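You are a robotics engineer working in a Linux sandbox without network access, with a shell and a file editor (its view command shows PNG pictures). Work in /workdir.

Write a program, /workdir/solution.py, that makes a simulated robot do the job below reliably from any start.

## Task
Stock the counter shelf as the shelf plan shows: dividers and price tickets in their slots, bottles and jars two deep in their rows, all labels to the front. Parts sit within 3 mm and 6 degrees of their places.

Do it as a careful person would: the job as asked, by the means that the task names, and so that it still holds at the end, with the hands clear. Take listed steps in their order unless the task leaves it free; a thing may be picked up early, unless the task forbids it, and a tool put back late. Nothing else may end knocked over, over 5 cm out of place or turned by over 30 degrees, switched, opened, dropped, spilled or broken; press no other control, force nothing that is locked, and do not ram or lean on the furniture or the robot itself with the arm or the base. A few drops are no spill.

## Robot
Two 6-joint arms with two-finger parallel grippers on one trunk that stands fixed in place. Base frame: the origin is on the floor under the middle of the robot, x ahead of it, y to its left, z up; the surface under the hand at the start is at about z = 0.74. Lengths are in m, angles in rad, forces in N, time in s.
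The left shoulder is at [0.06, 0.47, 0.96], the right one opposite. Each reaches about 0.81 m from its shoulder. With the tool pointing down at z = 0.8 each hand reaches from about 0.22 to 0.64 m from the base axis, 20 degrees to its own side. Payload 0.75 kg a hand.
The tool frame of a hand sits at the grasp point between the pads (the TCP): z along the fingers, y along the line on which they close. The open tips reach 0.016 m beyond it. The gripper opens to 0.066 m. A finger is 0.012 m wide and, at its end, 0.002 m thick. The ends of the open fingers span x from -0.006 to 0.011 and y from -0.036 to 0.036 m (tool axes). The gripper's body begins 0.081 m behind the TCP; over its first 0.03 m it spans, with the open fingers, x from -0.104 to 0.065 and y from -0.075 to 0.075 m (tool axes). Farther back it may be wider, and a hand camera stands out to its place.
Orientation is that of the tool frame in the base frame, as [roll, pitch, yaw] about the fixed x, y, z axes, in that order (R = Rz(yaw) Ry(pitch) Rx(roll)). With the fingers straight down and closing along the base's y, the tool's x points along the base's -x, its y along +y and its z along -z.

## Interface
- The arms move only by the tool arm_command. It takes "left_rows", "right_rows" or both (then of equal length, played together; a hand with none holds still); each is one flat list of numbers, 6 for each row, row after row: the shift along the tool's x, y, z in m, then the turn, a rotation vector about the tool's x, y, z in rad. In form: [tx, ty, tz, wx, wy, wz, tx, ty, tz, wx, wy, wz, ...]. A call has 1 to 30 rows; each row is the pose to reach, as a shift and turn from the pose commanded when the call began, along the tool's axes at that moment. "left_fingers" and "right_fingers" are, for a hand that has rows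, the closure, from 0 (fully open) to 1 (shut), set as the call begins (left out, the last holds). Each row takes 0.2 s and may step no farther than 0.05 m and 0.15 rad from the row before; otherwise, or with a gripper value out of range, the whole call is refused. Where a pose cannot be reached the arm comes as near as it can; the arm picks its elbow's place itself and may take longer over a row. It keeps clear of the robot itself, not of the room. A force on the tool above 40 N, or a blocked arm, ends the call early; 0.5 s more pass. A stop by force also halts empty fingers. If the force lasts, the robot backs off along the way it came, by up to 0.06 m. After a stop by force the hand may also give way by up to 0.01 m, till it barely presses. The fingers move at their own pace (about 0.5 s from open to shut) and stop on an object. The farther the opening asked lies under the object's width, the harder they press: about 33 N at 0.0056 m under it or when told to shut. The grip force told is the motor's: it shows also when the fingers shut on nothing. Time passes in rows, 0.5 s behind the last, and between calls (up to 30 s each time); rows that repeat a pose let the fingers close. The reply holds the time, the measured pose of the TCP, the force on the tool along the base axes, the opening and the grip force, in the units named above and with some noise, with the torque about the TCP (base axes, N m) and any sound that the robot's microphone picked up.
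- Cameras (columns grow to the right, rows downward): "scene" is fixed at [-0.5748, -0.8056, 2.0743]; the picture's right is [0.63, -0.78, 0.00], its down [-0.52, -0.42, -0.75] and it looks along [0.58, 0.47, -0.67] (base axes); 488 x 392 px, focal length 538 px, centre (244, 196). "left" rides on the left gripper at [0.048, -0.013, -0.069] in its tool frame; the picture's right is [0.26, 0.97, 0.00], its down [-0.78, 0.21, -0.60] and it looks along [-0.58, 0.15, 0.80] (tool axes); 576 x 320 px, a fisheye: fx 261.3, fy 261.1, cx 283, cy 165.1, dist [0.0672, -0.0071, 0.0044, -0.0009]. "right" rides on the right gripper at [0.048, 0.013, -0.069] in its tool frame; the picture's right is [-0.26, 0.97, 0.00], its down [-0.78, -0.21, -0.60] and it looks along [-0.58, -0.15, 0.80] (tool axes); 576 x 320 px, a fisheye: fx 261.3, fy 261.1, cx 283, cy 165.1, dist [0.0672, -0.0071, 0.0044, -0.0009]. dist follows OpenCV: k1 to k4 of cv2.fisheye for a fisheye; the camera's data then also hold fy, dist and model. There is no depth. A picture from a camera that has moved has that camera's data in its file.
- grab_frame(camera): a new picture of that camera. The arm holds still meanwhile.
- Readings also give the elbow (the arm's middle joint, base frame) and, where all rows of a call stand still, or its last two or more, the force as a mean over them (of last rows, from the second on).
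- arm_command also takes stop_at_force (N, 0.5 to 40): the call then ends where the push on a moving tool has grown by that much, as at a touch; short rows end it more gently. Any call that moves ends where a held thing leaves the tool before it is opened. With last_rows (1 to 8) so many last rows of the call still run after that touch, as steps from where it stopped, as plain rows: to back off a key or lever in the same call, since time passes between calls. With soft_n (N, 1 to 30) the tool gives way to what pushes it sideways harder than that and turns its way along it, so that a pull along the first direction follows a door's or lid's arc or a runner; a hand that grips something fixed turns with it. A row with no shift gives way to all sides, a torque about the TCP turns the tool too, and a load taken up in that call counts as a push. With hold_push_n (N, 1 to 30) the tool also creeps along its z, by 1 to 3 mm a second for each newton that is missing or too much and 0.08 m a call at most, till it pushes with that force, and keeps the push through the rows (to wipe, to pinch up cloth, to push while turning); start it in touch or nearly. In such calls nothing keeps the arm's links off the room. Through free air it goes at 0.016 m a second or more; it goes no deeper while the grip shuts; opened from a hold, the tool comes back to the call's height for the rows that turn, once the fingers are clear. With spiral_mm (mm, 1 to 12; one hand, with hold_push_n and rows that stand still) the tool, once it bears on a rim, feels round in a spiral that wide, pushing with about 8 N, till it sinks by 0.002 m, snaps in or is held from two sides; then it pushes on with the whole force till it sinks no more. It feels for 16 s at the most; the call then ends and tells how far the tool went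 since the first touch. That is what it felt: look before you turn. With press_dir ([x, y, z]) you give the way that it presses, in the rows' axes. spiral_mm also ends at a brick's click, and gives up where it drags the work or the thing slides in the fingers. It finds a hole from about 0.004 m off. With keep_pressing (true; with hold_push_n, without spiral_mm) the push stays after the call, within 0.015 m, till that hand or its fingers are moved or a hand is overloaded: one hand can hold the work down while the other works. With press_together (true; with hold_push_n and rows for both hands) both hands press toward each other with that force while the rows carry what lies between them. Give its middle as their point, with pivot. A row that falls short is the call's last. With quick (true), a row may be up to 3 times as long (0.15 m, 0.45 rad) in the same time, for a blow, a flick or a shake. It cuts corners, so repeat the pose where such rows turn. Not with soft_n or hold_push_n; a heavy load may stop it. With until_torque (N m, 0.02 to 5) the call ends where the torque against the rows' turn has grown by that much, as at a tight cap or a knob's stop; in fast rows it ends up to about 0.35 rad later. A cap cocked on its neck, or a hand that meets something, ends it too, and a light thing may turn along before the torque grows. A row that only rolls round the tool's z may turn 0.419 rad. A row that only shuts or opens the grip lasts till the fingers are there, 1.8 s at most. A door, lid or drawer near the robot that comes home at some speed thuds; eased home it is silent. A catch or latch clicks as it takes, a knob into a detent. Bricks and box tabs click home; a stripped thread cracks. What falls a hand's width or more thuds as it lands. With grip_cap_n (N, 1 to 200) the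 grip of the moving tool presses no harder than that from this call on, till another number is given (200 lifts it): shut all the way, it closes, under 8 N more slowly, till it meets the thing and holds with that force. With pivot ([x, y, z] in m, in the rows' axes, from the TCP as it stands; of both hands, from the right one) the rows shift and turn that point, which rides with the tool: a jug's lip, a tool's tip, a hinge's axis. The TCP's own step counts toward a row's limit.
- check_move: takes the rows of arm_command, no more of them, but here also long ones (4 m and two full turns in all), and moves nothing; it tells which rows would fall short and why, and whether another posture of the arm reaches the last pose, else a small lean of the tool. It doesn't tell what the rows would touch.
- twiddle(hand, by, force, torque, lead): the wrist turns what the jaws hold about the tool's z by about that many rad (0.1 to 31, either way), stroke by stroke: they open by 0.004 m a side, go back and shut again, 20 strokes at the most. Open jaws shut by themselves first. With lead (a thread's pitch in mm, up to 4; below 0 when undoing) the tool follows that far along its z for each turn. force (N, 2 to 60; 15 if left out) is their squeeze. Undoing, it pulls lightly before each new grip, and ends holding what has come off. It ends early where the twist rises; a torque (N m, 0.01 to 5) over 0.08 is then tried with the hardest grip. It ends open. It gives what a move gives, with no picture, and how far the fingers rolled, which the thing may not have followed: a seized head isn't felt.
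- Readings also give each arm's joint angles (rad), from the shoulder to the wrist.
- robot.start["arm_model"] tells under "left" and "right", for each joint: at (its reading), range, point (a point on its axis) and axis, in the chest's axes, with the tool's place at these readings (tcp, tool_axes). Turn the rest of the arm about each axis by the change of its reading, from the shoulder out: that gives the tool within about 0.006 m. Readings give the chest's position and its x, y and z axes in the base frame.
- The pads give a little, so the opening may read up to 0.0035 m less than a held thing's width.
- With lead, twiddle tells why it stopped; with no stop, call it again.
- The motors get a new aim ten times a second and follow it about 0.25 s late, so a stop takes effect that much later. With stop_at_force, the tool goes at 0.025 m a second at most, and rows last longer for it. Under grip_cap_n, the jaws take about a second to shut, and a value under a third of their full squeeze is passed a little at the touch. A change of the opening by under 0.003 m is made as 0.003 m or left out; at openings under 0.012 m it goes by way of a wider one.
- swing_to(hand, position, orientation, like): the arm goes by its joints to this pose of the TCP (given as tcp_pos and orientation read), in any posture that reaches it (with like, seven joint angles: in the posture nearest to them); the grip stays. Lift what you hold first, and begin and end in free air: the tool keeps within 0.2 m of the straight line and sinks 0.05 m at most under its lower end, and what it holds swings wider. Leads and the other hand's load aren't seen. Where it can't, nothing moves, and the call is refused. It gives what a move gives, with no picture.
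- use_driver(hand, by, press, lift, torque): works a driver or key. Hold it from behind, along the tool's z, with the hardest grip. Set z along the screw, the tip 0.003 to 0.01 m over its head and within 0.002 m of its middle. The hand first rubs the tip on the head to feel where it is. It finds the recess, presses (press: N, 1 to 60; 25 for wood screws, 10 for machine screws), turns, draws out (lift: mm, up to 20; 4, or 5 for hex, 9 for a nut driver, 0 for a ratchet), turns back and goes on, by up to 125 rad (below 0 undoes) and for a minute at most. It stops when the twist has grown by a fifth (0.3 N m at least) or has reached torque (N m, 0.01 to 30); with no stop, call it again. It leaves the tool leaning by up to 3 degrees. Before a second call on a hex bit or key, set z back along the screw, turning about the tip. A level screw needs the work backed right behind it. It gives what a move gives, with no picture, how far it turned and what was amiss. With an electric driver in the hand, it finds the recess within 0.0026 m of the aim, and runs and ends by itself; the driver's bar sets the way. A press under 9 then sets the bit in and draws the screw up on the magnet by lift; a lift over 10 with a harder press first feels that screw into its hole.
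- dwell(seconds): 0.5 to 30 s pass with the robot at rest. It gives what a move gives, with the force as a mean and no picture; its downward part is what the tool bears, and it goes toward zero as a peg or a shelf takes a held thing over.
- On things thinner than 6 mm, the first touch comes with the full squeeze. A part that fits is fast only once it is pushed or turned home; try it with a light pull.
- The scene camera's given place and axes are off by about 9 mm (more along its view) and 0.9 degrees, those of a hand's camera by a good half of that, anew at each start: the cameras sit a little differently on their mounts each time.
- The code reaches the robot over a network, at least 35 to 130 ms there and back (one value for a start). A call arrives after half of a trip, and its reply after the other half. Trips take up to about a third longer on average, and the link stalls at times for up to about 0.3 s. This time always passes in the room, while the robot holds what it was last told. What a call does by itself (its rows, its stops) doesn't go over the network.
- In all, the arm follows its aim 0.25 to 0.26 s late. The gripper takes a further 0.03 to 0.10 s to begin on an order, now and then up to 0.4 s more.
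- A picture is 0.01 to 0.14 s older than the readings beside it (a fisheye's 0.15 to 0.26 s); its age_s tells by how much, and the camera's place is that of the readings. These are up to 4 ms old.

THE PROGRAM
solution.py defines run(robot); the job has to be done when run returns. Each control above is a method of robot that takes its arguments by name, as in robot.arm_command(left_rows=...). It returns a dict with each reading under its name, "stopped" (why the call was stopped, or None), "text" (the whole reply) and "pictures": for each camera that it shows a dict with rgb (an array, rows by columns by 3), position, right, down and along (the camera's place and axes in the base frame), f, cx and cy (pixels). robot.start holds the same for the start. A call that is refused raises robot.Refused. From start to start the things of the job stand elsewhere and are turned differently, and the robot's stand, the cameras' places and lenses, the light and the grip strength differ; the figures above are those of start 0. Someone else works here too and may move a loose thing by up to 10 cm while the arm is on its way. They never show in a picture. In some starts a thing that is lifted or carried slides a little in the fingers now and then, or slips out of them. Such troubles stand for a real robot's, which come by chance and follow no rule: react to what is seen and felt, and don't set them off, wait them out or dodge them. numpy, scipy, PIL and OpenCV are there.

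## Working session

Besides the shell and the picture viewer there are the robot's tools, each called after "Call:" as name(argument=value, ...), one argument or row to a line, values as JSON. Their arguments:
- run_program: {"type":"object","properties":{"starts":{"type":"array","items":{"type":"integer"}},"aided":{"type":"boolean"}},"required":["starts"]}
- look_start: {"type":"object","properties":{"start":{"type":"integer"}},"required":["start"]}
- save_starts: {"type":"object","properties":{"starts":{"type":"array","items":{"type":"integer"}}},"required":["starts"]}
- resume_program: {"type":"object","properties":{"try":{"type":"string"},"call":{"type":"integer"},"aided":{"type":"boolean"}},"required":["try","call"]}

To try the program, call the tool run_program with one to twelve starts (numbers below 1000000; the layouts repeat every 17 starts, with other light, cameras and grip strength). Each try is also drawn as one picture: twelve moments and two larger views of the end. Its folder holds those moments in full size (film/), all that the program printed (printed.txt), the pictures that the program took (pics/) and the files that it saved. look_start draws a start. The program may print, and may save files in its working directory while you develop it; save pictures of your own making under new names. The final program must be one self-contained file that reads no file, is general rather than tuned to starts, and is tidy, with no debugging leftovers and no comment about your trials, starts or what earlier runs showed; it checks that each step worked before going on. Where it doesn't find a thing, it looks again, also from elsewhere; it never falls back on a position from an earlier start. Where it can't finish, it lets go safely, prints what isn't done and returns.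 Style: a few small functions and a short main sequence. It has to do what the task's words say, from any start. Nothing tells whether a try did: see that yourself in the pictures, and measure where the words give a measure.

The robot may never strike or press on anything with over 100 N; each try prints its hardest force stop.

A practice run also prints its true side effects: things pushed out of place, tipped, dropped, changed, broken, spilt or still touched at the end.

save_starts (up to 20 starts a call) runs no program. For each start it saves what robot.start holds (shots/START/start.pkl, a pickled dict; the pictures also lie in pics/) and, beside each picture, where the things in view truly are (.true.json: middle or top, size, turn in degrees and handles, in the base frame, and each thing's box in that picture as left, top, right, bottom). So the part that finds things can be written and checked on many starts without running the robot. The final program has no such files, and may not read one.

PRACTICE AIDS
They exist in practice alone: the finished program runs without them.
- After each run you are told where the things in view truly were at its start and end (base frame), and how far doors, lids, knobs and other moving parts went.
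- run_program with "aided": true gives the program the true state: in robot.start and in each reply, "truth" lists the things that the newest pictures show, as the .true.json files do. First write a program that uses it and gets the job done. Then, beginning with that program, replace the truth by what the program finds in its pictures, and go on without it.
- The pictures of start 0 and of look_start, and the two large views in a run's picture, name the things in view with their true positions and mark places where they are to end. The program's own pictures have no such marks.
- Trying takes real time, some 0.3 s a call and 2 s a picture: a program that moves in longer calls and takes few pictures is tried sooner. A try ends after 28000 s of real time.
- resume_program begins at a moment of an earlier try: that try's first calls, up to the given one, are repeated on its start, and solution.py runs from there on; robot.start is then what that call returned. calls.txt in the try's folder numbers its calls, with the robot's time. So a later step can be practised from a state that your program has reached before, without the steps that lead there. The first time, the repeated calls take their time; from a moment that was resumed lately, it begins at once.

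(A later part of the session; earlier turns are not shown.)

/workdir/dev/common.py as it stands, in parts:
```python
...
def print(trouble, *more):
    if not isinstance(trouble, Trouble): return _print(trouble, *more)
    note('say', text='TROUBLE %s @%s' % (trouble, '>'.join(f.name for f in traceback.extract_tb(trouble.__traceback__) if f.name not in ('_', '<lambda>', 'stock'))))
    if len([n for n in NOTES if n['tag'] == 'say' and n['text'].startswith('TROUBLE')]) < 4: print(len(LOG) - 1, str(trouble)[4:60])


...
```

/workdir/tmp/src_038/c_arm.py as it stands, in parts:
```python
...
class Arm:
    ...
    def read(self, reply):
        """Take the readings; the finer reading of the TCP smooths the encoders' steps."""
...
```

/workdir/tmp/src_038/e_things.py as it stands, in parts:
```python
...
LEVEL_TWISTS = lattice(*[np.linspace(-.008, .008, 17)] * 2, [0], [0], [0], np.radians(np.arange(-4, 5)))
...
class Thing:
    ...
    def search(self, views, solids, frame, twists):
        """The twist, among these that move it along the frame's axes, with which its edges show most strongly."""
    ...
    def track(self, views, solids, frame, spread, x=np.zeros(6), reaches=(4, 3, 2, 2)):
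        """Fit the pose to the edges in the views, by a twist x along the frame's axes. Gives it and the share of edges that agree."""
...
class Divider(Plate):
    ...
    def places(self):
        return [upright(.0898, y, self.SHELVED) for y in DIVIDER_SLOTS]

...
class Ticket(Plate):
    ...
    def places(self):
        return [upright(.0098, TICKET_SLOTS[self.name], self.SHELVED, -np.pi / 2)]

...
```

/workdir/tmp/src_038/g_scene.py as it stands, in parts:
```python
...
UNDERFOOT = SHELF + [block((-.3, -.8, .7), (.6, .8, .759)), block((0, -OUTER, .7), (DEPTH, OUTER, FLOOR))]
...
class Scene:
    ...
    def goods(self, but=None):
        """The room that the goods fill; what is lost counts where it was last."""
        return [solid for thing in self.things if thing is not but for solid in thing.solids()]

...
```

Call:
run_program(
  starts=[289,290,291,292,293,294,295,296,297,298,299,300],
)

```text
start 289: the program ran to its end; ended at 1838 s after 778 calls; force stops 0; side effects: none; picture: runs/038_start289/film.png
truly, at the start (base frame, m): shelf divider middle [0.411, 0.341, 0.778], turned 13.0 degrees; shelf divider middle [0.42, 0.304, 0.778], turned 13.0 degrees; shelf divider middle [0.429, 0.267, 0.778], turned 13.0 degrees; shelf divider middle [0.437, 0.23, 0.778], turned 13.0 degrees; herb price ticket middle [0.378, 0.078, 0.772], turned -98.0 degrees; cheese price ticket middle [0.366, -0.004, 0.772], turned -98.0 degrees; coriander price ticket middle [0.354, -0.087, 0.772], turned -98.0 degrees; tandoori price ticket middle [0.343, -0.169, 0.772], turned -98.0 degrees; coriander sauce bottle middle [0.619, 0.32, 0.842], turned -69.0 degrees; coriander sauce bottle middle [0.6, 0.247, 0.842], turned -114.0 degrees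; coriander sauce bottle middle [0.692, 0.301, 0.842], turned -154.0 degrees; coriander sauce bottle middle [0.673, 0.228, 0.842], turned -84.0 degrees; herb dip jar middle [0.382, -0.296, 0.788], turned -136.0 degrees; tandoori dip jar middle [0.359, -0.377, 0.788], turned -91.0 degrees; cheese dip jar middle [0.464, -0.319, 0.788], turned -66.0 degrees; herb dip jar middle [0.441, -0.4, 0.788], turned -101.0 degrees
truly, at the end (base frame, m): shelf divider middle [0.52, 0.095, 0.788], turned 0.0 degrees; shelf divider middle [0.52, 0.015, 0.788], turned 0.0 degrees; shelf divider middle [0.52, -0.065, 0.788], turned 180.0 degrees; shelf divider middle [0.52, -0.145, 0.788], turned 180.0 degrees; herb price ticket middle [0.44, -0.105, 0.794], turned -90.0 degrees; cheese price ticket middle [0.44, -0.185, 0.794], turned -90.0 degrees; coriander price ticket middle [0.44, 0.095, 0.794], turned -90.0 degrees; tandoori price ticket middle [0.44, -0.025, 0.794], turned -90.0 degrees; coriander sauce bottle middle [0.554, 0.135, 0.868], turned -90.0 degrees; coriander sauce bottle middle [0.555, 0.055, 0.868], turned -91.0 degrees; coriander sauce bottle middle [0.485, 0.133, 0.868], turned -89.0 degrees; coriander sauce bottle middle [0.484, 0.054, 0.868], turned -91.0 degrees; herb dip jar middle [0.555, -0.106, 0.814], turned -90.0 degrees; tandoori dip jar middle [0.555, -0.025, 0.814], turned -91.0 degrees; cheese dip jar middle [0.556, -0.185, 0.814], turned -91.0 degrees; herb dip jar middle [0.484, -0.106, 0.814], turned -90.0 degrees
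the tandoori ticket does not go into its slot

start 290: the program ran to its end; ended at 1421 s after 603 calls; force stops 0; side effects: none; picture: runs/038_start290/film.png
truly, at the start (base frame, m): shelf divider middle [0.355, 0.382, 0.778], turned 5.0 degrees; shelf divider middle [0.358, 0.344, 0.778], turned 5.0 degrees; shelf divider middle [0.361, 0.307, 0.778], turned 5.0 degrees; shelf divider middle [0.364, 0.269, 0.778], turned 5.0 degrees; herb price ticket middle [0.297, 0.141, 0.772], turned -92.0 degrees; cheese price ticket middle [0.295, 0.058, 0.772], turned -92.0 degrees; coriander price ticket middle [0.293, -0.025, 0.772], turned -92.0 degrees; tandoori price ticket middle [0.291, -0.108, 0.772], turned -92.0 degrees; coriander sauce bottle middle [0.584, 0.395, 0.842], turned -51.0 degrees; coriander sauce bottle middle [0.589, 0.319, 0.842], turned -96.0 degrees; coriander sauce bottle middle [0.659, 0.4, 0.842], turned -136.0 degrees; coriander sauce bottle middle [0.665, 0.325, 0.842], turned -66.0 degrees; herb dip jar middle [0.36, -0.272, 0.788], turned -126.0 degrees; tandoori dip jar middle [0.352, -0.355, 0.788], turned -81.0 degrees; cheese dip jar middle [0.445, -0.281, 0.788], turned -56.0 degrees; herb dip jar middle [0.436, -0.364, 0.788], turned -91.0 degrees
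truly, at the end (base frame, m): shelf divider middle [0.52, 0.145, 0.788], turned 180.0 degrees; shelf divider middle [0.52, 0.065, 0.788], turned -180.0 degrees; shelf divider middle [0.52, -0.015, 0.788], turned 0.0 degrees; shelf divider middle [0.52, -0.095, 0.788], turned 180.0 degrees; herb price ticket middle [0.44, -0.055, 0.794], turned -90.0 degrees; cheese price ticket middle [0.44, -0.135, 0.794], turned -90.0 degrees; coriander price ticket middle [0.44, 0.145, 0.794], turned -90.0 degrees; tandoori price ticket middle [0.44, 0.025, 0.794], turned -90.0 degrees; coriander sauce bottle middle [0.555, 0.105, 0.868], turned -91.0 degrees; coriander sauce bottle middle [0.556, 0.184, 0.868], turned -88.0 degrees; coriander sauce bottle middle [0.484, 0.105, 0.868], turned -88.0 degrees; coriander sauce bottle middle [0.484, 0.183, 0.868], turned -90.0 degrees; herb dip jar middle [0.554, -0.055, 0.814], turned -91.0 degrees; tandoori dip jar middle [0.555, 0.025, 0.814], turned -89.0 degrees; cheese dip jar middle [0.556, -0.135, 0.814], turned -91.0 degrees; herb dip jar middle [0.485, -0.055, 0.814], turned -90.0 degrees

start 291: the program ran to its end; ended at 1767 s after 728 calls; force stops 0; side effects: none; picture: runs/038_start291/film.png
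truly, at the start (base frame, m): shelf divider middle [0.362, 0.271, 0.778], turned -6.0 degrees; shelf divider middle [0.358, 0.233, 0.778], turned -6.0 degrees; shelf divider middle [0.354, 0.195, 0.778], turned -6.0 degrees; shelf divider middle [0.35, 0.158, 0.778], turned -6.0 degrees; herb price ticket middle [0.359, -0.047, 0.772], turned -90.0 degrees; cheese price ticket middle [0.359, -0.13, 0.772], turned -90.0 degrees; coriander price ticket middle [0.358, -0.213, 0.772], turned -90.0 degrees; tandoori price ticket middle [0.358, -0.296, 0.772], turned -90.0 degrees; coriander sauce bottle middle [0.614, 0.132, 0.842], turned -22.0 degrees; coriander sauce bottle middle [0.656, 0.068, 0.842], turned -67.0 degrees; coriander sauce bottle middle [0.678, 0.174, 0.842], turned -107.0 degrees; coriander sauce bottle middle [0.72, 0.11, 0.842], turned -37.0 degrees; herb dip jar middle [0.405, -0.482, 0.788], turned -104.0 degrees; tandoori dip jar middle [0.427, -0.563, 0.788], turned -59.0 degrees; cheese dip jar middle [0.487, -0.46, 0.788], turned -34.0 degrees; herb dip jar middle [0.509, -0.54, 0.788], turned -69.0 degrees
truly, at the end (base frame, m): shelf divider middle [0.521, -0.245, 0.788], turned -180.0 degrees; shelf divider middle [0.521, -0.165, 0.788], turned -180.0 degrees; shelf divider middle [0.521, -0.085, 0.788], turned -180.0 degrees; shelf divider middle [0.52, -0.005, 0.788], turned 0.0 degrees; herb price ticket middle [0.44, -0.204, 0.794], turned -90.0 degrees; cheese price ticket middle [0.44, -0.285, 0.794], turned -90.0 degrees; coriander price ticket middle [0.44, -0.005, 0.794], turned -90.0 degrees; tandoori price ticket middle [0.44, -0.124, 0.794], turned -90.0 degrees; coriander sauce bottle middle [0.555, -0.045, 0.868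], turned -90.0 degrees; coriander sauce bottle middle [0.556, 0.034, 0.868], turned -90.0 degrees; coriander sauce bottle middle [0.485, -0.043, 0.868], turned -89.0 degrees; coriander sauce bottle middle [0.485, 0.036, 0.868], turned -90.0 degrees; herb dip jar middle [0.555, -0.205, 0.814], turned -90.0 degrees; tandoori dip jar middle [0.556, -0.124, 0.814], turned -89.0 degrees; cheese dip jar middle [0.556, -0.285, 0.814], turned -90.0 degrees; herb dip jar middle [0.485, -0.204, 0.814], turned -90.0 degrees

start 292: the program ran to its end; ended at 1537 s after 651 calls; force stops 0; side effects: none; picture: runs/038_start292/film.png
truly, at the start (base frame, m): shelf divider middle [0.418, 0.458, 0.778], turned 0.0 degrees; shelf divider middle [0.417, 0.42, 0.778], turned 0.0 degrees; shelf divider middle [0.417, 0.382, 0.778], turned 0.0 degrees; shelf divider middle [0.417, 0.344, 0.778], turned 0.0 degrees; herb price ticket middle [0.308, 0.169, 0.772], turned -75.0 degrees; cheese price ticket middle [0.329, 0.088, 0.772], turned -75.0 degrees; coriander price ticket middle [0.35, 0.008, 0.772], turned -75.0 degrees; tandoori price ticket middle [0.371, -0.072, 0.772], turned -75.0 degrees; coriander sauce bottle middle [0.565, 0.456, 0.842], turned -63.0 degrees; coriander sauce bottle middle [0.555, 0.381, 0.842], turned -108.0 degrees; coriander sauce bottle middle [0.64, 0.446, 0.842], turned -148.0 degrees; coriander sauce bottle middle [0.63, 0.371, 0.842], turned -78.0 degrees; herb dip jar middle [0.407, -0.211, 0.788], turned -139.0 degrees; tandoori dip jar middle [0.379, -0.29, 0.788], turned -94.0 degrees; cheese dip jar middle [0.487, -0.238, 0.788], turned -69.0 degrees; herb dip jar middle [0.459, -0.318, 0.788], turned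 -104.0 degrees
truly, at the end (base frame, m): shelf divider middle [0.52, 0.035, 0.788], turned 0.0 degrees; shelf divider middle [0.521, -0.045, 0.788], turned -180.0 degrees; shelf divider middle [0.52, 0.115, 0.788], turned 0.0 degrees; shelf divider middle [0.52, 0.195, 0.788], turned 0.0 degrees; herb price ticket middle [0.44, -0.004, 0.794], turned -90.0 degrees; cheese price ticket middle [0.44, -0.084, 0.794], turned -90.0 degrees; coriander price ticket middle [0.44, 0.195, 0.794], turned -90.0 degrees; tandoori price ticket middle [0.44, 0.075, 0.794], turned -90.0 degrees; coriander sauce bottle middle [0.555, 0.234, 0.868], turned -91.0 degrees; coriander sauce bottle middle [0.554, 0.156, 0.868], turned -90.0 degrees; coriander sauce bottle middle [0.485, 0.234, 0.868], turned -90.0 degrees; coriander sauce bottle middle [0.486, 0.155, 0.868], turned -91.0 degrees; herb dip jar middle [0.556, -0.004, 0.814], turned -90.0 degrees; tandoori dip jar middle [0.558, 0.076, 0.814], turned -90.0 degrees; cheese dip jar middle [0.556, -0.084, 0.814], turned -90.0 degrees; herb dip jar middle [0.486, -0.005, 0.814], turned -90.0 degrees

start 293: the program ran to its end; ended at 1808 s after 766 calls; force stops 0; side effects: none; picture: runs/038_start293/film.png
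truly, at the start (base frame, m): shelf divider middle [0.391, 0.252, 0.778], turned 2.0 degrees; shelf divider middle [0.393, 0.214, 0.778], turned 2.0 degrees; shelf divider middle [0.394, 0.176, 0.778], turned 2.0 degrees; shelf divider middle [0.396, 0.138, 0.778], turned 2.0 degrees; herb price ticket middle [0.35, -0.027, 0.772], turned -89.0 degrees; cheese price ticket middle [0.351, -0.11, 0.772], turned -89.0 degrees; coriander price ticket middle [0.352, -0.193, 0.772], turned -89.0 degrees; tandoori price ticket middle [0.353, -0.276, 0.772], turned -89.0 degrees; coriander sauce bottle middle [0.565, 0.231, 0.842], turned -66.0 degrees; coriander sauce bottle middle [0.55, 0.156, 0.842], turned -111.0 degrees; coriander sauce bottle middle [0.639, 0.216, 0.842], turned -151.0 degrees; coriander sauce bottle middle [0.624, 0.142, 0.842], turned -81.0 degrees; herb dip jar middle [0.505, -0.405, 0.788], turned -143.0 degrees; tandoori dip jar middle [0.472, -0.482, 0.788], turned -98.0 degrees; cheese dip jar middle [0.583, -0.438, 0.788], turned -73.0 degrees; herb dip jar middle [0.55, -0.515, 0.788], turned -108.0 degrees
truly, at the end (base frame, m): shelf divider middle [0.57, -0.005, 0.788], turned 0.0 degrees; shelf divider middle [0.57, -0.085, 0.788], turned 180.0 degrees; shelf divider middle [0.57, -0.165, 0.788], turned 180.0 degrees; shelf divider middle [0.57, -0.245, 0.788], turned -180.0 degrees; herb price ticket middle [0.49, -0.205, 0.794], turned -90.0 degrees; cheese price ticket middle [0.49, -0.285, 0.794], turned -90.0 degrees; coriander price ticket middle [0.49, -0.005, 0.794], turned -90.0 degrees; tandoori price ticket middle [0.49, -0.125, 0.794], turned -90.0 degrees; coriander sauce bottle middle [0.606, 0.034, 0.868], turned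 -90.0 degrees; coriander sauce bottle middle [0.606, -0.046, 0.868], turned -90.0 degrees; coriander sauce bottle middle [0.534, 0.035, 0.868], turned -88.0 degrees; coriander sauce bottle middle [0.535, -0.045, 0.868], turned -90.0 degrees; herb dip jar middle [0.605, -0.205, 0.814], turned -91.0 degrees; tandoori dip jar middle [0.605, -0.125, 0.814], turned -90.0 degrees; cheese dip jar middle [0.605, -0.285, 0.814], turned -90.0 degrees; herb dip jar middle [0.535, -0.205, 0.814], turned -90.0 degrees

start 294: the program ran to its end; ended at 1350 s after 592 calls; force stops 0; side effects: none; picture: runs/038_start294/film.png
truly, at the start (base frame, m): shelf divider middle [0.359, 0.473, 0.778], turned 14.0 degrees; shelf divider middle [0.368, 0.436, 0.778], turned 14.0 degrees; shelf divider middle [0.377, 0.399, 0.778], turned 14.0 degrees; shelf divider middle [0.386, 0.362, 0.778], turned 14.0 degrees; herb price ticket middle [0.331, 0.188, 0.772], turned -96.0 degrees; cheese price ticket middle [0.323, 0.105, 0.772], turned -96.0 degrees; coriander price ticket middle [0.314, 0.023, 0.772], turned -96.0 degrees; tandoori price ticket middle [0.306, -0.06, 0.772], turned -96.0 degrees; coriander sauce bottle middle [0.576, 0.44, 0.842], turned -78.0 degrees; coriander sauce bottle middle [0.546, 0.37, 0.842], turned -123.0 degrees; coriander sauce bottle middle [0.646, 0.41, 0.842], turned -163.0 degrees; coriander sauce bottle middle [0.616, 0.34, 0.842], turned -93.0 degrees; herb dip jar middle [0.382, -0.301, 0.788], turned -99.0 degrees; tandoori dip jar middle [0.412, -0.379, 0.788], turned -54.0 degrees; cheese dip jar middle [0.462, -0.27, 0.788], turned -29.0 degrees; herb dip jar middle [0.492, -0.349, 0.788], turned -64.0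 degrees
truly, at the end (base frame, m): shelf divider middle [0.52, 0.195, 0.788], turned 180.0 degrees; shelf divider middle [0.52, 0.115, 0.788], turned -180.0 degrees; shelf divider middle [0.52, 0.035, 0.788], turned 180.0 degrees; shelf divider middle [0.52, -0.045, 0.788], turned 0.0 degrees; herb price ticket middle [0.44, -0.005, 0.794], turned -90.0 degrees; cheese price ticket middle [0.44, -0.085, 0.794], turned -90.0 degrees; coriander price ticket middle [0.44, 0.195, 0.794], turned -90.0 degrees; tandoori price ticket middle [0.44, 0.075, 0.794], turned -90.0 degrees; coriander sauce bottle middle [0.555, 0.234, 0.868], turned -91.0 degrees; coriander sauce bottle middle [0.553, 0.153, 0.868], turned -90.0 degrees; coriander sauce bottle middle [0.484, 0.233, 0.868], turned -88.0 degrees; coriander sauce bottle middle [0.485, 0.156, 0.868], turned -90.0 degrees; herb dip jar middle [0.555, -0.005, 0.814], turned -93.0 degrees; tandoori dip jar middle [0.554, 0.075, 0.814], turned -90.0 degrees; cheese dip jar middle [0.556, -0.085, 0.814], turned -90.0 degrees; herb dip jar middle [0.485, -0.005, 0.814], turned -91.0 degrees

start 295: the program ran to its end; ended at 1430 s after 610 calls; force stops 0; side effects: none; picture: runs/038_start295/film.png
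truly, at the start (base frame, m): shelf divider middle [0.388, 0.369, 0.778], turned -24.0 degrees; shelf divider middle [0.373, 0.335, 0.778], turned -24.0 degrees; shelf divider middle [0.358, 0.3, 0.778], turned -24.0 degrees; shelf divider middle [0.343, 0.265, 0.778], turned -24.0 degrees; herb price ticket middle [0.362, 0.09, 0.772], turned -99.0 degrees; cheese price ticket middle [0.349, 0.008, 0.772], turned -99.0 degrees; coriander price ticket middle [0.336, -0.074, 0.772], turned -99.0 degrees; tandoori price ticket middle [0.322, -0.156, 0.772], turned -99.0 degrees; coriander sauce bottle middle [0.56, 0.379, 0.842], turned -74.0 degrees; coriander sauce bottle middle [0.536, 0.307, 0.842], turned -119.0 degrees; coriander sauce bottle middle [0.632, 0.354, 0.842], turned -159.0 degrees; coriander sauce bottle middle [0.608, 0.282, 0.842], turned -89.0 degrees; herb dip jar middle [0.438, -0.288, 0.788], turned -133.0 degrees; tandoori dip jar middle [0.419, -0.37, 0.788], turned -88.0 degrees; cheese dip jar middle [0.521, -0.308, 0.788], turned -63.0 degrees; herb dip jar middle [0.502, -0.39, 0.788], turned -98.0 degrees
truly, at the end (base frame, m): shelf divider middle [0.52, -0.095, 0.788], turned 180.0 degrees; shelf divider middle [0.52, -0.015, 0.788], turned -180.0 degrees; shelf divider middle [0.52, 0.065, 0.788], turned 180.0 degrees; shelf divider middle [0.52, 0.145, 0.788], turned -180.0 degrees; herb price ticket middle [0.44, -0.055, 0.794], turned -90.0 degrees; cheese price ticket middle [0.44, -0.135, 0.794], turned -90.0 degrees; coriander price ticket middle [0.44, 0.145, 0.794], turned -90.0 degrees; tandoori price ticket middle [0.44, 0.025, 0.794], turned -90.0 degrees; coriander sauce bottle middle [0.556, 0.185, 0.868],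 turned -91.0 degrees; coriander sauce bottle middle [0.555, 0.106, 0.868], turned -88.0 degrees; coriander sauce bottle middle [0.486, 0.185, 0.868], turned -88.0 degrees; coriander sauce bottle middle [0.485, 0.105, 0.868], turned -89.0 degrees; herb dip jar middle [0.555, -0.056, 0.814], turned -90.0 degrees; tandoori dip jar middle [0.555, 0.026, 0.814], turned -91.0 degrees; cheese dip jar middle [0.557, -0.135, 0.814], turned -93.0 degrees; herb dip jar middle [0.486, -0.056, 0.814], turned -90.0 degrees

start 296: the program ran to its end; ended at 1809 s after 769 calls; force stops 0; side effects: none; picture: runs/038_start296/film.png
truly, at the start (base frame, m): shelf divider middle [0.401, 0.286, 0.778], turned 15.0 degrees; shelf divider middle [0.411, 0.249, 0.778], turned 15.0 degrees; shelf divider middle [0.421, 0.212, 0.778], turned 15.0 degrees; shelf divider middle [0.431, 0.175, 0.778], turned 15.0 degrees; herb price ticket middle [0.408, 0.058, 0.772], turned -84.0 degrees; cheese price ticket middle [0.416, -0.025, 0.772], turned -84.0 degrees; coriander price ticket middle [0.425, -0.107, 0.772], turned -84.0 degrees; tandoori price ticket middle [0.433, -0.19, 0.772], turned -84.0 degrees; coriander sauce bottle middle [0.664, 0.286, 0.842], turned -41.0 degrees; coriander sauce bottle middle [0.683, 0.213, 0.842], turned -86.0 degrees; coriander sauce bottle middle [0.738, 0.305, 0.842], turned -126.0 degrees; coriander sauce bottle middle [0.757, 0.231, 0.842], turned -56.0 degrees; herb dip jar middle [0.47, -0.337, 0.788], turned -154.0 degrees; tandoori dip jar middle [0.423, -0.406, 0.788], turned -109.0 degrees; cheese dip jar middle [0.541, -0.384, 0.788], turned -84.0 degrees; herb dip jar middle [0.494, -0.454, 0.788], turned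 -119.0 degrees
truly, at the end (base frame, m): shelf divider middle [0.57, 0.045, 0.788], turned -180.0 degrees; shelf divider middle [0.57, -0.035, 0.788], turned 180.0 degrees; shelf divider middle [0.57, -0.115, 0.788], turned 180.0 degrees; shelf divider middle [0.57, -0.195, 0.788], turned 180.0 degrees; herb price ticket middle [0.49, -0.155, 0.794], turned -90.0 degrees; cheese price ticket middle [0.49, -0.235, 0.794], turned -90.0 degrees; coriander price ticket middle [0.49, 0.045, 0.794], turned -90.0 degrees; tandoori price ticket middle [0.49, -0.075, 0.794], turned -90.0 degrees; coriander sauce bottle middle [0.604, 0.005, 0.868], turned -91.0 degrees; coriander sauce bottle middle [0.607, 0.084, 0.868], turned -90.0 degrees; coriander sauce bottle middle [0.534, 0.004, 0.868], turned -89.0 degrees; coriander sauce bottle middle [0.536, 0.085, 0.868], turned -89.0 degrees; herb dip jar middle [0.605, -0.155, 0.814], turned -90.0 degrees; tandoori dip jar middle [0.605, -0.074, 0.814], turned -91.0 degrees; cheese dip jar middle [0.605, -0.235, 0.814], turned -89.0 degrees; herb dip jar middle [0.536, -0.154, 0.814], turned -89.0 degrees
the left arm has stopped: stopped in row 14 (left hand): the held thing left the tool; the commanded pose is now the measured one
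the left arm has stopped: stopped in row 7 (left hand): the held thing left the tool; the commanded pose is now the measured one

start 297: the program ran to its end; ended at 1726 s after 758 calls; force stops 0; side effects: none; picture: runs/038_start297/film.png
truly, at the start (base frame, m): shelf divider middle [0.404, 0.333, 0.778], turned 12.0 degrees; shelf divider middle [0.412, 0.296, 0.778], turned 12.0 degrees; shelf divider middle [0.421, 0.258, 0.778], turned 12.0 degrees; shelf divider middle [0.429, 0.221, 0.778], turned 12.0 degrees; herb price ticket middle [0.38, 0.082, 0.772], turned -91.0 degrees; cheese price ticket middle [0.379, -0.001, 0.772], turned -91.0 degrees; coriander price ticket middle [0.378, -0.084, 0.772], turned -91.0 degrees; tandoori price ticket middle [0.376, -0.167, 0.772], turned -91.0 degrees; coriander sauce bottle middle [0.6, 0.35, 0.842], turned -61.0 degrees; coriander sauce bottle middle [0.592, 0.275, 0.842], turned -106.0 degrees; coriander sauce bottle middle [0.676, 0.342, 0.842], turned -146.0 degrees; coriander sauce bottle middle [0.667, 0.267, 0.842], turned -76.0 degrees; herb dip jar middle [0.405, -0.31, 0.788], turned -139.0 degrees; tandoori dip jar middle [0.379, -0.389, 0.788], turned -94.0 degrees; cheese dip jar middle [0.486, -0.337, 0.788], turned -69.0 degrees; herb dip jar middle [0.459, -0.417, 0.788], turned -104.0 degrees
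truly, at the end (base frame, m): shelf divider middle [0.57, 0.095, 0.788], turned 0.0 degrees; shelf divider middle [0.57, 0.015, 0.788], turned 0.0 degrees; shelf divider middle [0.57, -0.065, 0.788], turned 180.0 degrees; shelf divider middle [0.57, -0.145, 0.788], turned 180.0 degrees; herb price ticket middle [0.49, -0.105, 0.794], turned -90.0 degrees; cheese price ticket middle [0.49, -0.185, 0.794], turned -90.0 degrees; coriander price ticket middle [0.49, 0.095, 0.794], turned -90.0 degrees; tandoori price ticket middle [0.49, -0.025, 0.794], turned -90.0 degrees; coriander sauce bottle middle [0.606, 0.135, 0.868], turned -91.0 degrees; coriander sauce bottle middle [0.606, 0.055, 0.868], turned -90.0 degrees; coriander sauce bottle middle [0.535, 0.135, 0.868], turned -89.0 degrees; coriander sauce bottle middle [0.536, 0.054, 0.868], turned -89.0 degrees; herb dip jar middle [0.606, -0.106, 0.814], turned -90.0 degrees; tandoori dip jar middle [0.606, -0.025, 0.814], turned -91.0 degrees; cheese dip jar middle [0.605, -0.186, 0.814], turned -90.0 degrees; herb dip jar middle [0.535, -0.105, 0.814], turned -90.0 degrees

start 298: the program ran to its end; ended at 1490 s after 634 calls; force stops 0; side effects: none; picture: runs/038_start298/film.png
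truly, at the start (base frame, m): shelf divider middle [0.404, 0.447, 0.778], turned -34.0 degrees; shelf divider middle [0.383, 0.415, 0.778], turned -34.0 degrees; shelf divider middle [0.362, 0.384, 0.778], turned -34.0 degrees; shelf divider middle [0.34, 0.352, 0.778], turned -34.0 degrees; herb price ticket middle [0.313, 0.167, 0.772], turned -81.0 degrees; cheese price ticket middle [0.327, 0.085, 0.772], turned -81.0 degrees; coriander price ticket middle [0.34, 0.003, 0.772], turned -81.0 degrees; tandoori price ticket middle [0.354, -0.079, 0.772], turned -81.0 degrees; coriander sauce bottle middle [0.605, 0.353, 0.842], turned -20.0 degrees; coriander sauce bottle middle [0.649, 0.291, 0.842], turned -65.0 degrees; coriander sauce bottle middle [0.667, 0.397, 0.842], turned -105.0 degrees; coriander sauce bottle middle [0.711, 0.335, 0.842], turned -35.0 degrees; herb dip jar middle [0.385, -0.204, 0.788], turned -143.0 degrees; tandoori dip jar middle [0.352, -0.281, 0.788], turned -98.0 degrees; cheese dip jar middle [0.463, -0.237, 0.788], turned -73.0 degrees; herb dip jar middle [0.431, -0.314, 0.788], turned -108.0 degrees
truly, at the end (base frame, m): shelf divider middle [0.52, -0.045, 0.788], turned 0.0 degrees; shelf divider middle [0.52, 0.035, 0.788], turned -180.0 degrees; shelf divider middle [0.52, 0.115, 0.788], turned 180.0 degrees; shelf divider middle [0.52, 0.195, 0.788], turned 180.0 degrees; herb price ticket middle [0.44, -0.005, 0.794], turned -90.0 degrees; cheese price ticket middle [0.44, -0.085, 0.794], turned -90.0 degrees; coriander price ticket middle [0.44, 0.195, 0.794], turned -90.0 degrees; tandoori price ticket middle [0.44, 0.075, 0.794], turned -90.0 degrees; coriander sauce bottle middle [0.556, 0.154, 0.868], turned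 -92.0 degrees; coriander sauce bottle middle [0.556, 0.234, 0.868], turned -91.0 degrees; coriander sauce bottle middle [0.484, 0.156, 0.868], turned -89.0 degrees; coriander sauce bottle middle [0.485, 0.235, 0.868], turned -89.0 degrees; herb dip jar middle [0.554, -0.005, 0.814], turned -90.0 degrees; tandoori dip jar middle [0.556, 0.075, 0.814], turned -90.0 degrees; cheese dip jar middle [0.555, -0.085, 0.814], turned -90.0 degrees; herb dip jar middle [0.485, -0.005, 0.814], turned -91.0 degrees

start 299: the program ran to its end; ended at 2234 s after 862 calls; force stops 0; side effects: none; picture: runs/038_start299/film.png
truly, at the start (base frame, m): shelf divider middle [0.477, 0.423, 0.778], turned -16.0 degrees; shelf divider middle [0.466, 0.387, 0.778], turned -16.0 degrees; shelf divider middle [0.455, 0.35, 0.778], turned -16.0 degrees; shelf divider middle [0.445, 0.314, 0.778], turned -16.0 degrees; herb price ticket middle [0.444, 0.184, 0.772], turned -87.0 degrees; cheese price ticket middle [0.449, 0.102, 0.772], turned -87.0 degrees; coriander price ticket middle [0.454, 0.019, 0.772], turned -87.0 degrees; tandoori price ticket middle [0.459, -0.064, 0.772], turned -87.0 degrees; coriander sauce bottle middle [0.748, 0.378, 0.842], turned -58.0 degrees; coriander sauce bottle middle [0.744, 0.302, 0.842], turned -103.0 degrees; coriander sauce bottle middle [0.824, 0.374, 0.842], turned -143.0 degrees; coriander sauce bottle middle [0.82, 0.298, 0.842], turned -73.0 degrees; herb dip jar middle [0.486, -0.253, 0.788], turned -127.0 degrees; tandoori dip jar middle [0.476, -0.337, 0.788], turned -82.0 degrees; cheese dip jar middle [0.57, -0.264, 0.788], turned -57.0 degrees; herb dip jar middle [0.56, -0.347, 0.788], turned -92.0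 degrees
truly, at the end (base frame, m): shelf divider middle [0.62, -0.015, 0.788], turned 180.0 degrees; shelf divider middle [0.62, -0.095, 0.788], turned 180.0 degrees; shelf divider middle [0.62, 0.065, 0.788], turned 0.0 degrees; shelf divider middle [0.62, 0.145, 0.788], turned -180.0 degrees; herb price ticket middle [0.54, -0.055, 0.794], turned -90.0 degrees; cheese price ticket middle [0.54, -0.135, 0.794], turned -90.0 degrees; coriander price ticket middle [0.54, 0.145, 0.794], turned -90.0 degrees; tandoori price ticket middle [0.54, 0.025, 0.794], turned -90.0 degrees; coriander sauce bottle middle [0.656, 0.184, 0.868], turned -91.0 degrees; coriander sauce bottle middle [0.654, 0.105, 0.868], turned -89.0 degrees; coriander sauce bottle middle [0.584, 0.186, 0.868], turned -88.0 degrees; coriander sauce bottle middle [0.585, 0.104, 0.868], turned -89.0 degrees; herb dip jar middle [0.655, -0.055, 0.814], turned -90.0 degrees; tandoori dip jar middle [0.654, 0.025, 0.814], turned -88.0 degrees; cheese dip jar middle [0.655, -0.134, 0.814], turned -88.0 degrees; herb dip jar middle [0.585, -0.055, 0.814], turned -90.0 degrees
the right hand is held up by something

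start 300: the program ran to its end; ended at 1735 s after 713 calls; force stops 0; side effects: none; picture: runs/038_start300/film.png
truly, at the start (base frame, m): shelf divider middle [0.54, 0.442, 0.778], turned -1.0 degrees; shelf divider middle [0.54, 0.404, 0.778], turned -1.0 degrees; shelf divider middle [0.54, 0.366, 0.778], turned -1.0 degrees; shelf divider middle [0.539, 0.328, 0.778], turned -1.0 degrees; herb price ticket middle [0.467, 0.182, 0.772], turned -92.0 degrees; cheese price ticket middle [0.463, 0.099, 0.772], turned -92.0 degrees; coriander price ticket middle [0.459, 0.016, 0.772], turned -92.0 degrees; tandoori price ticket middle [0.456, -0.067, 0.772], turned -92.0 degrees; coriander sauce bottle middle [0.711, 0.402, 0.842], turned -76.0 degrees; coriander sauce bottle middle [0.684, 0.331, 0.842], turned -121.0 degrees; coriander sauce bottle middle [0.782, 0.375, 0.842], turned -161.0 degrees; coriander sauce bottle middle [0.755, 0.304, 0.842], turned -91.0 degrees; herb dip jar middle [0.497, -0.273, 0.788], turned -136.0 degrees; tandoori dip jar middle [0.473, -0.353, 0.788], turned -91.0 degrees; cheese dip jar middle [0.578, -0.296, 0.788], turned -66.0 degrees; herb dip jar middle [0.555, -0.377, 0.788], turned -101.0 degrees
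truly, at the end (base frame, m): shelf divider middle [0.62, -0.015, 0.788], turned 180.0 degrees; shelf divider middle [0.62, -0.095, 0.788], turned 180.0 degrees; shelf divider middle [0.62, 0.065, 0.788], turned 0.0 degrees; shelf divider middle [0.62, 0.145, 0.788], turned 0.0 degrees; herb price ticket middle [0.54, -0.055, 0.794], turned -90.0 degrees; cheese price ticket middle [0.54, -0.135, 0.794], turned -90.0 degrees; coriander price ticket middle [0.54, 0.145, 0.794], turned -90.0 degrees; tandoori price ticket middle [0.54, 0.025, 0.794], turned -90.0 degrees; coriander sauce bottle middle [0.656, 0.184, 0.868], turned -90.0 degrees; coriander sauce bottle middle [0.655, 0.104, 0.868], turned -89.0 degrees; coriander sauce bottle middle [0.585, 0.185, 0.868], turned -90.0 degrees; coriander sauce bottle middle [0.585, 0.106, 0.868], turned -89.0 degrees; herb dip jar middle [0.655, -0.054, 0.814], turned -91.0 degrees; tandoori dip jar middle [0.655, 0.025, 0.814], turned -91.0 degrees; cheese dip jar middle [0.655, -0.135, 0.814], turned -89.0 degrees; herb dip jar middle [0.584, -0.055, 0.814], turned -90.0 degrees
```

```bash
cd /workdir && export OMP_NUM_THREADS=1 OPENBLAS_NUM_THREADS=1; ls runs/038_start292 runs/038_start292/film; ls runs/038_start292/pics | tail -8; cat tmp/m7.py; cat tmp/endm.py
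```

```text
runs/038_start292:
calls.txt
film
film.png
pics
printed.txt
solution.py

runs/038_start292/film:
00_0s.png
01_45s.png
02_108s.png
03_165s.png
04_239s.png
05_341s.png
06_539s.png
07_739s.png
08_912s.png
09_1069s.png
10_1324s.png
11_1537s.png
703_right.json
703_right.png
705_right.json
705_right.png
707_right.json
707_right.png
709_right.json
709_right.png
"""measure all six jars from the last review pictures of finished runs"""
import sys,glob,os,json
sys.path.insert(0,'.')
from lib import *
from PIL import Image
ORI={0:(430,-25),1:(430,25),2:(430,-125),3:(430,75),4:(480,-125),5:(430,75),6:(430,25),7:(480,-75),8:(480,-25),9:(430,75),10:(530,25),11:(530,25),12:(480,-25),13:(430,-75),14:(430,-25),15:(430,75),16:(430,-75)}
class Fake:
    def __init__(s,side,T):
        along, right = unit(np.array([-.577, .153 * side, .802])), np.array([.256 * side, .967, 0])
        right = unit(right - along * (right @ along))
        s.mount = pose((.048, -.013 * side, -.0695), np.c_[right, np.cross(along, right), along])
        s.q=0; s.opening=.066; s.other=s; s.cam=T
    def solids(s): return []
    def tool(s,q): return s.cam@inv(s.mount)
for r in sorted(glob.glob('runs/'+sys.argv[1])):
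    start=int(r.split('start')[1]); o=np.array(ORI[start%17])/1000
    things=[Jar(upright(x,LANES[n][0],Jar.SHELVED,-np.pi/2),n) for n in('tandoori','herb','cheese') for x in ROWS]
    others=[Bottle(upright(x,y,Bottle.SHELVED),'coriander') for x in ROWS for y in LANES['coriander']]
    others+=[Divider(p) for p in Divider(None).places()]+[Ticket(Ticket(None,n).places()[0],n) for n in TICKET_SLOTS]
    goods=lambda but=None:[s for t in things+others if t is not but for s in t.solids()]
    ps=sorted(glob.glob(r+'/pics/*t.png'),key=lambda f:int(os.path.basename(f).split('_')[0]))[-8:]
    views=[]
    for p in ps:
        d=json.load(open(p[:-3]+'json')); d['rgb']=np.array(Image.open(p).convert('RGB'))
        R=np.c_[d['right'],d['down'],d['along']]; u,_,vt=np.linalg.svd(R)
        T=inv(upright(*o,0))@pose(d['position'],u@vt)
        v=View(d,Fake(1 if 'left' in p else -1,T)); best=(0,None)
        for rx in np.radians([-6,-4,-2,0,2,4,6]):
            for ry in np.radians([-6,-4,-2,0,2,4,6]):
                T1,_,sh=track_shelf(v,nudge(T,np.r_[0,0,0,rx,ry,0]),(8,5,3,2),goods())
                if sh>best[0]: best=(sh,T1)
        T1,_,sh=track_shelf(v,best[1],(3,2,2),goods())
        if sh>.6: v.T=T1; views.append(v)
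    out=[]
    for t in (things[1],things[5]):
        put=t.T; sol=UNDERFOOT+goods(t)
        t.T,sh=t.track(views,sol,put,t.STANDING,t.search(views,sol,put,LEVEL_TWISTS*(1,1,1,1,1,0)))
        reads=[t.read_label([v],sol) for v in views]; good=[(a,sc) for a,sc in reads if sc>.6]
        a,sc=(np.average([a for a,_ in good],weights=[s**4 for _,s in good]),max(s for _,s in good)) if good else max(reads,key=lambda r:r[1])
        d=(t.T-put)[:2,3]*1000
        shown=[(t.ink(v,sol)[1]>0).sum() for v in views]
        out.append('| %sF %.1f mm '%(t.name[0],np.hypot(*d))+' '.join('%+.0f°(%.2f,n%d)'%(np.degrees(a),sc,n) for (a,sc),n in sorted(zip(reads,shown),key=lambda r:-r[1])[:3] if sc>.45))
    print(start,len(views),' '.join(out),flush=True)
import sys,glob,os
from PIL import Image, ImageDraw
runs=sorted(glob.glob('runs/'+sys.argv[1]))
k=int(sys.argv[2]) if len(sys.argv)>2 else 1
ims=[]
for r in runs:
    p=sorted(glob.glob(r+'/pics/*right*.png')+glob.glob(r+'/pics/*right*.jpg'),key=lambda f:int(os.path.basename(f).split('_')[0]))
    im=Image.open(p[-k]).convert('RGB'); ImageDraw.Draw(im).text((5,5),r[5:]+' '+os.path.basename(p[-k]),fill=(255,255,0)); ims.append(im)
W=3;H=(len(ims)+2)//3
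M=Image.new('RGB',(576*W,320*H))
for i,im in enumerate(ims): M.paste(im,(576*(i%W),320*(i//W)))
M.save('tmp/a.png')
```

View /workdir/runs/038_start292/film.png

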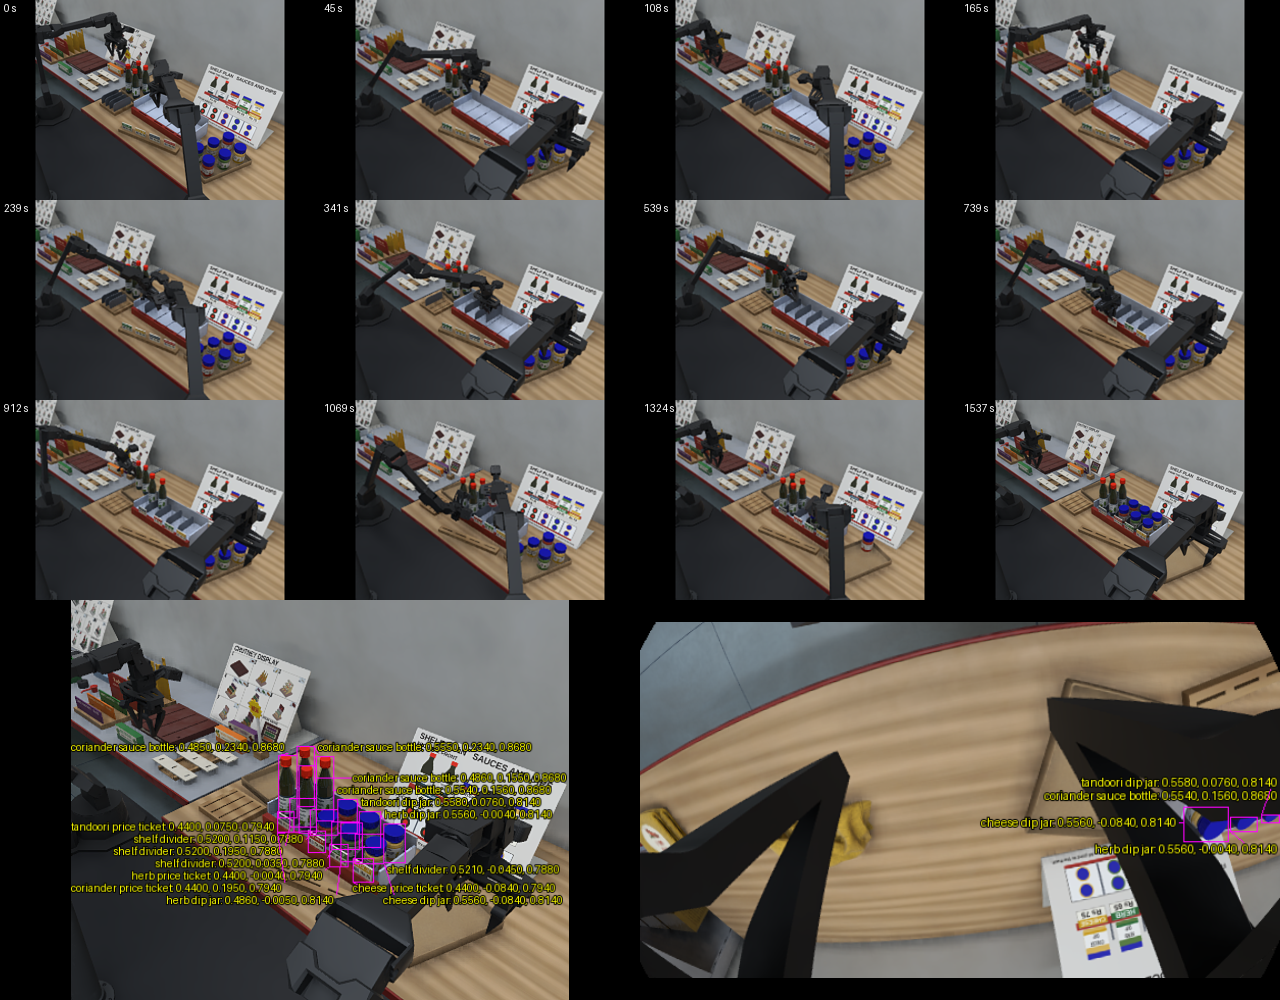

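```bash
cd /workdir && export OMP_NUM_THREADS=1 OPENBLAS_NUM_THREADS=1; python3 - <<'E'
s=open('tmp/m7.py').read()
s=s.replace("    print(start,len(views),' '.join(out),flush=True)","""    print(start,len(views),' '.join(out),flush=True)
    row=[]
    for t,nm in zip(things+others[:4],'tB tF hB hF cB cF b8B b16B b8F b16F'.split()):
        put=min(t.places(),key=lambda p:np.linalg.norm((p-t.T)[:2,3])); sol=UNDERFOOT+goods(t); t.T=put
        t.T,sh=t.track(views,sol,put,t.STANDING,t.search(views,sol,put,LEVEL_TWISTS*(1,1,1,1,1,0)))
        d=(t.T-put)[:2,3]*1000; row.append('%s %+.1f,%+.1f%s'%(nm,*d,'!' if np.hypot(*d)>2.3 else ''))
    print('     ',' '.join(row),flush=True)""")
open('tmp/m8.py','w').write(s)
E
(python3 tmp/m8.py '038_start2[89][0-39]' > tmp/o1.txt &  python3 tmp/m8.py '038_start29[4-8]' > tmp/o2.txt; python3 tmp/m8.py '038_start300' >> tmp/o2.txt; wait); cat tmp/o1.txt tmp/o2.txt; python3 tmp/endm.py '038_start*' 1
```

```text
289 6 | tF 2.1 mm +2°(0.70,n1036) +1°(0.73,n1034) -0°(0.81,n998) | cF 0.5 mm -1°(0.81,n1059) -1°(0.48,n898) -0°(0.80,n888)
      tB -1.0,+1.0 tF +0.0,+2.1 hB -0.4,+0.2 hF -1.2,+0.3 cB +0.2,+0.6 cF +0.0,-0.5 b8B -1.4,+0.1 b16B -2.9,-0.8! b8F -1.6,-0.2 b16F -1.2,-2.4!
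290 3 | tF 1.0 mm +1°(0.57,n1043) -31°(0.59,n801) | cF 1.0 mm 
      tB -0.2,+1.2 tF -0.3,+1.0 hB -0.8,+0.8 hF -0.9,+1.3 cB +0.4,-0.0 cF -1.0,+0.3 b8B -0.7,+0.3 b16B -0.9,-1.1 b8F -1.6,+0.6 b16F -2.6,-2.2!
291 6 | tF 0.6 mm +2°(0.52,n996) -0°(0.82,n988) | cF 2.6 mm -110°(0.49,n407)
      tB +0.2,+0.3 tF -0.1,-0.6 hB -0.7,+0.4 hF -1.2,+0.6 cB +0.4,-0.6 cF -2.4,-1.2! b8B -0.9,-2.1! b16B -0.3,-2.5! b8F -0.7,+1.9 b16F -1.8,-1.1
292 6 | tF 1.4 mm -1°(0.67,n929) -34°(0.47,n800) | cF 0.7 mm +4°(0.46,n710) +163°(0.53,n471)
      tB +1.9,+0.7 tF -0.8,+1.1 hB -0.1,+1.3 hF +0.5,+0.6 cB +1.0,+1.2 cF -0.3,+0.6 b8B -1.8,+0.4 b16B -1.1,-0.9 b8F -0.3,+0.7 b16F -0.7,-1.3
293 5 | tF 0.7 mm +1°(0.86,n1049) +2°(0.65,n1039) -43°(0.52,n500) | cF 1.4 mm -0°(0.57,n928)
      tB -0.8,-0.1 tF -0.4,-0.6 hB -0.6,+0.3 hF -0.6,+0.2 cB +0.0,-0.1 cF -1.0,+1.0 b8B -0.1,-2.3! b16B +0.2,-2.6! b8F -0.1,-0.4 b16F -2.2,-1.0!
299 4 | tF 0.9 mm +2°(0.62,n915) -1°(0.67,n630) | cF 1.4 mm -1°(0.57,n1039) +147°(0.46,n364)
      tB -2.2,-1.0! tF +0.6,-0.7 hB -0.7,-0.4 hF -1.0,-0.9 cB -0.2,+0.5 cF -1.4,-0.1 b8B -2.1,-1.5! b16B -0.4,-3.2! b8F -0.5,-2.6! b16F -1.7,-1.7!
294 2 | tF 1.3 mm -64°(0.57,n402) | cF 1.5 mm 
      tB -1.7,+1.5! tF -0.3,+1.3 hB -0.8,+1.1 hF -0.4,+1.0 cB +0.9,-0.0 cF -1.3,+0.8 b8B -2.4,-1.2! b16B -0.5,-1.4 b8F -0.1,+1.0 b16F -1.9,-2.2!
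295 7 | tF 0.9 mm +1°(0.83,n1026) +2°(0.82,n1007) | cF 1.0 mm -1°(0.84,n1041) -1°(0.85,n1011) +173°(0.48,n745)
      tB +0.2,+0.5 tF -0.2,+0.9 hB -1.0,-0.7 hF +0.8,-1.0 cB +1.2,+0.2 cF +0.9,-0.3 b8B -0.2,+0.1 b16B +0.8,+0.1 b8F +0.0,+0.8 b16F +0.8,+0.6
296 6 | tF 1.3 mm -1°(0.79,n1054) +1°(0.50,n1033) -32°(0.51,n789) | cF 1.4 mm 
      tB -0.7,+0.3 tF -1.0,-0.8 hB -0.7,+0.2 hF +0.0,+0.8 cB -0.6,+0.4 cF -1.2,-0.5 b8B -2.1,-1.3! b16B +1.2,-1.8 b8F -1.2,-1.9 b16F -0.2,-1.0
297 5 | tF 0.7 mm +1°(0.65,n1036) | cF 1.6 mm -1°(0.59,n969)
      tB +0.4,+1.9 tF -0.7,-0.3 hB +0.4,+0.2 hF -0.8,+1.1 cB -0.1,-0.6 cF -1.4,+0.8 b8B +0.3,+0.0 b16B -0.4,-1.2 b8F +0.6,-0.8 b16F -1.7,-0.8
298 5 | tF 0.7 mm -0°(0.82,n1033) -24°(0.45,n816) +2°(0.56,n684) | cF 1.2 mm -0°(0.81,n852) +172°(0.57,n523)
      tB +0.0,+1.0 tF -0.1,+0.7 hB -1.5,+0.2 hF -0.5,+0.2 cB -0.5,+0.4 cF +0.3,+1.1 b8B +0.3,-0.7 b16B -0.6,-1.3 b8F -1.8,+0.9 b16F -1.9,-0.5
300 6 | tF 0.3 mm -0°(0.74,n1033) +2°(0.56,n986) -0°(0.79,n983) | cF 1.0 mm +3°(0.65,n935) -0°(0.57,n866) -0°(0.74,n863)
      tB -0.3,-0.9 tF -0.3,-0.1 hB -0.4,+1.2 hF -1.5,+0.1 cB -0.4,+0.3 cF -1.0,+0.4 b8B -0.4,-1.7 b16B -0.2,-2.4! b8F -0.2,-0.8 b16F -0.9,-1.7
```

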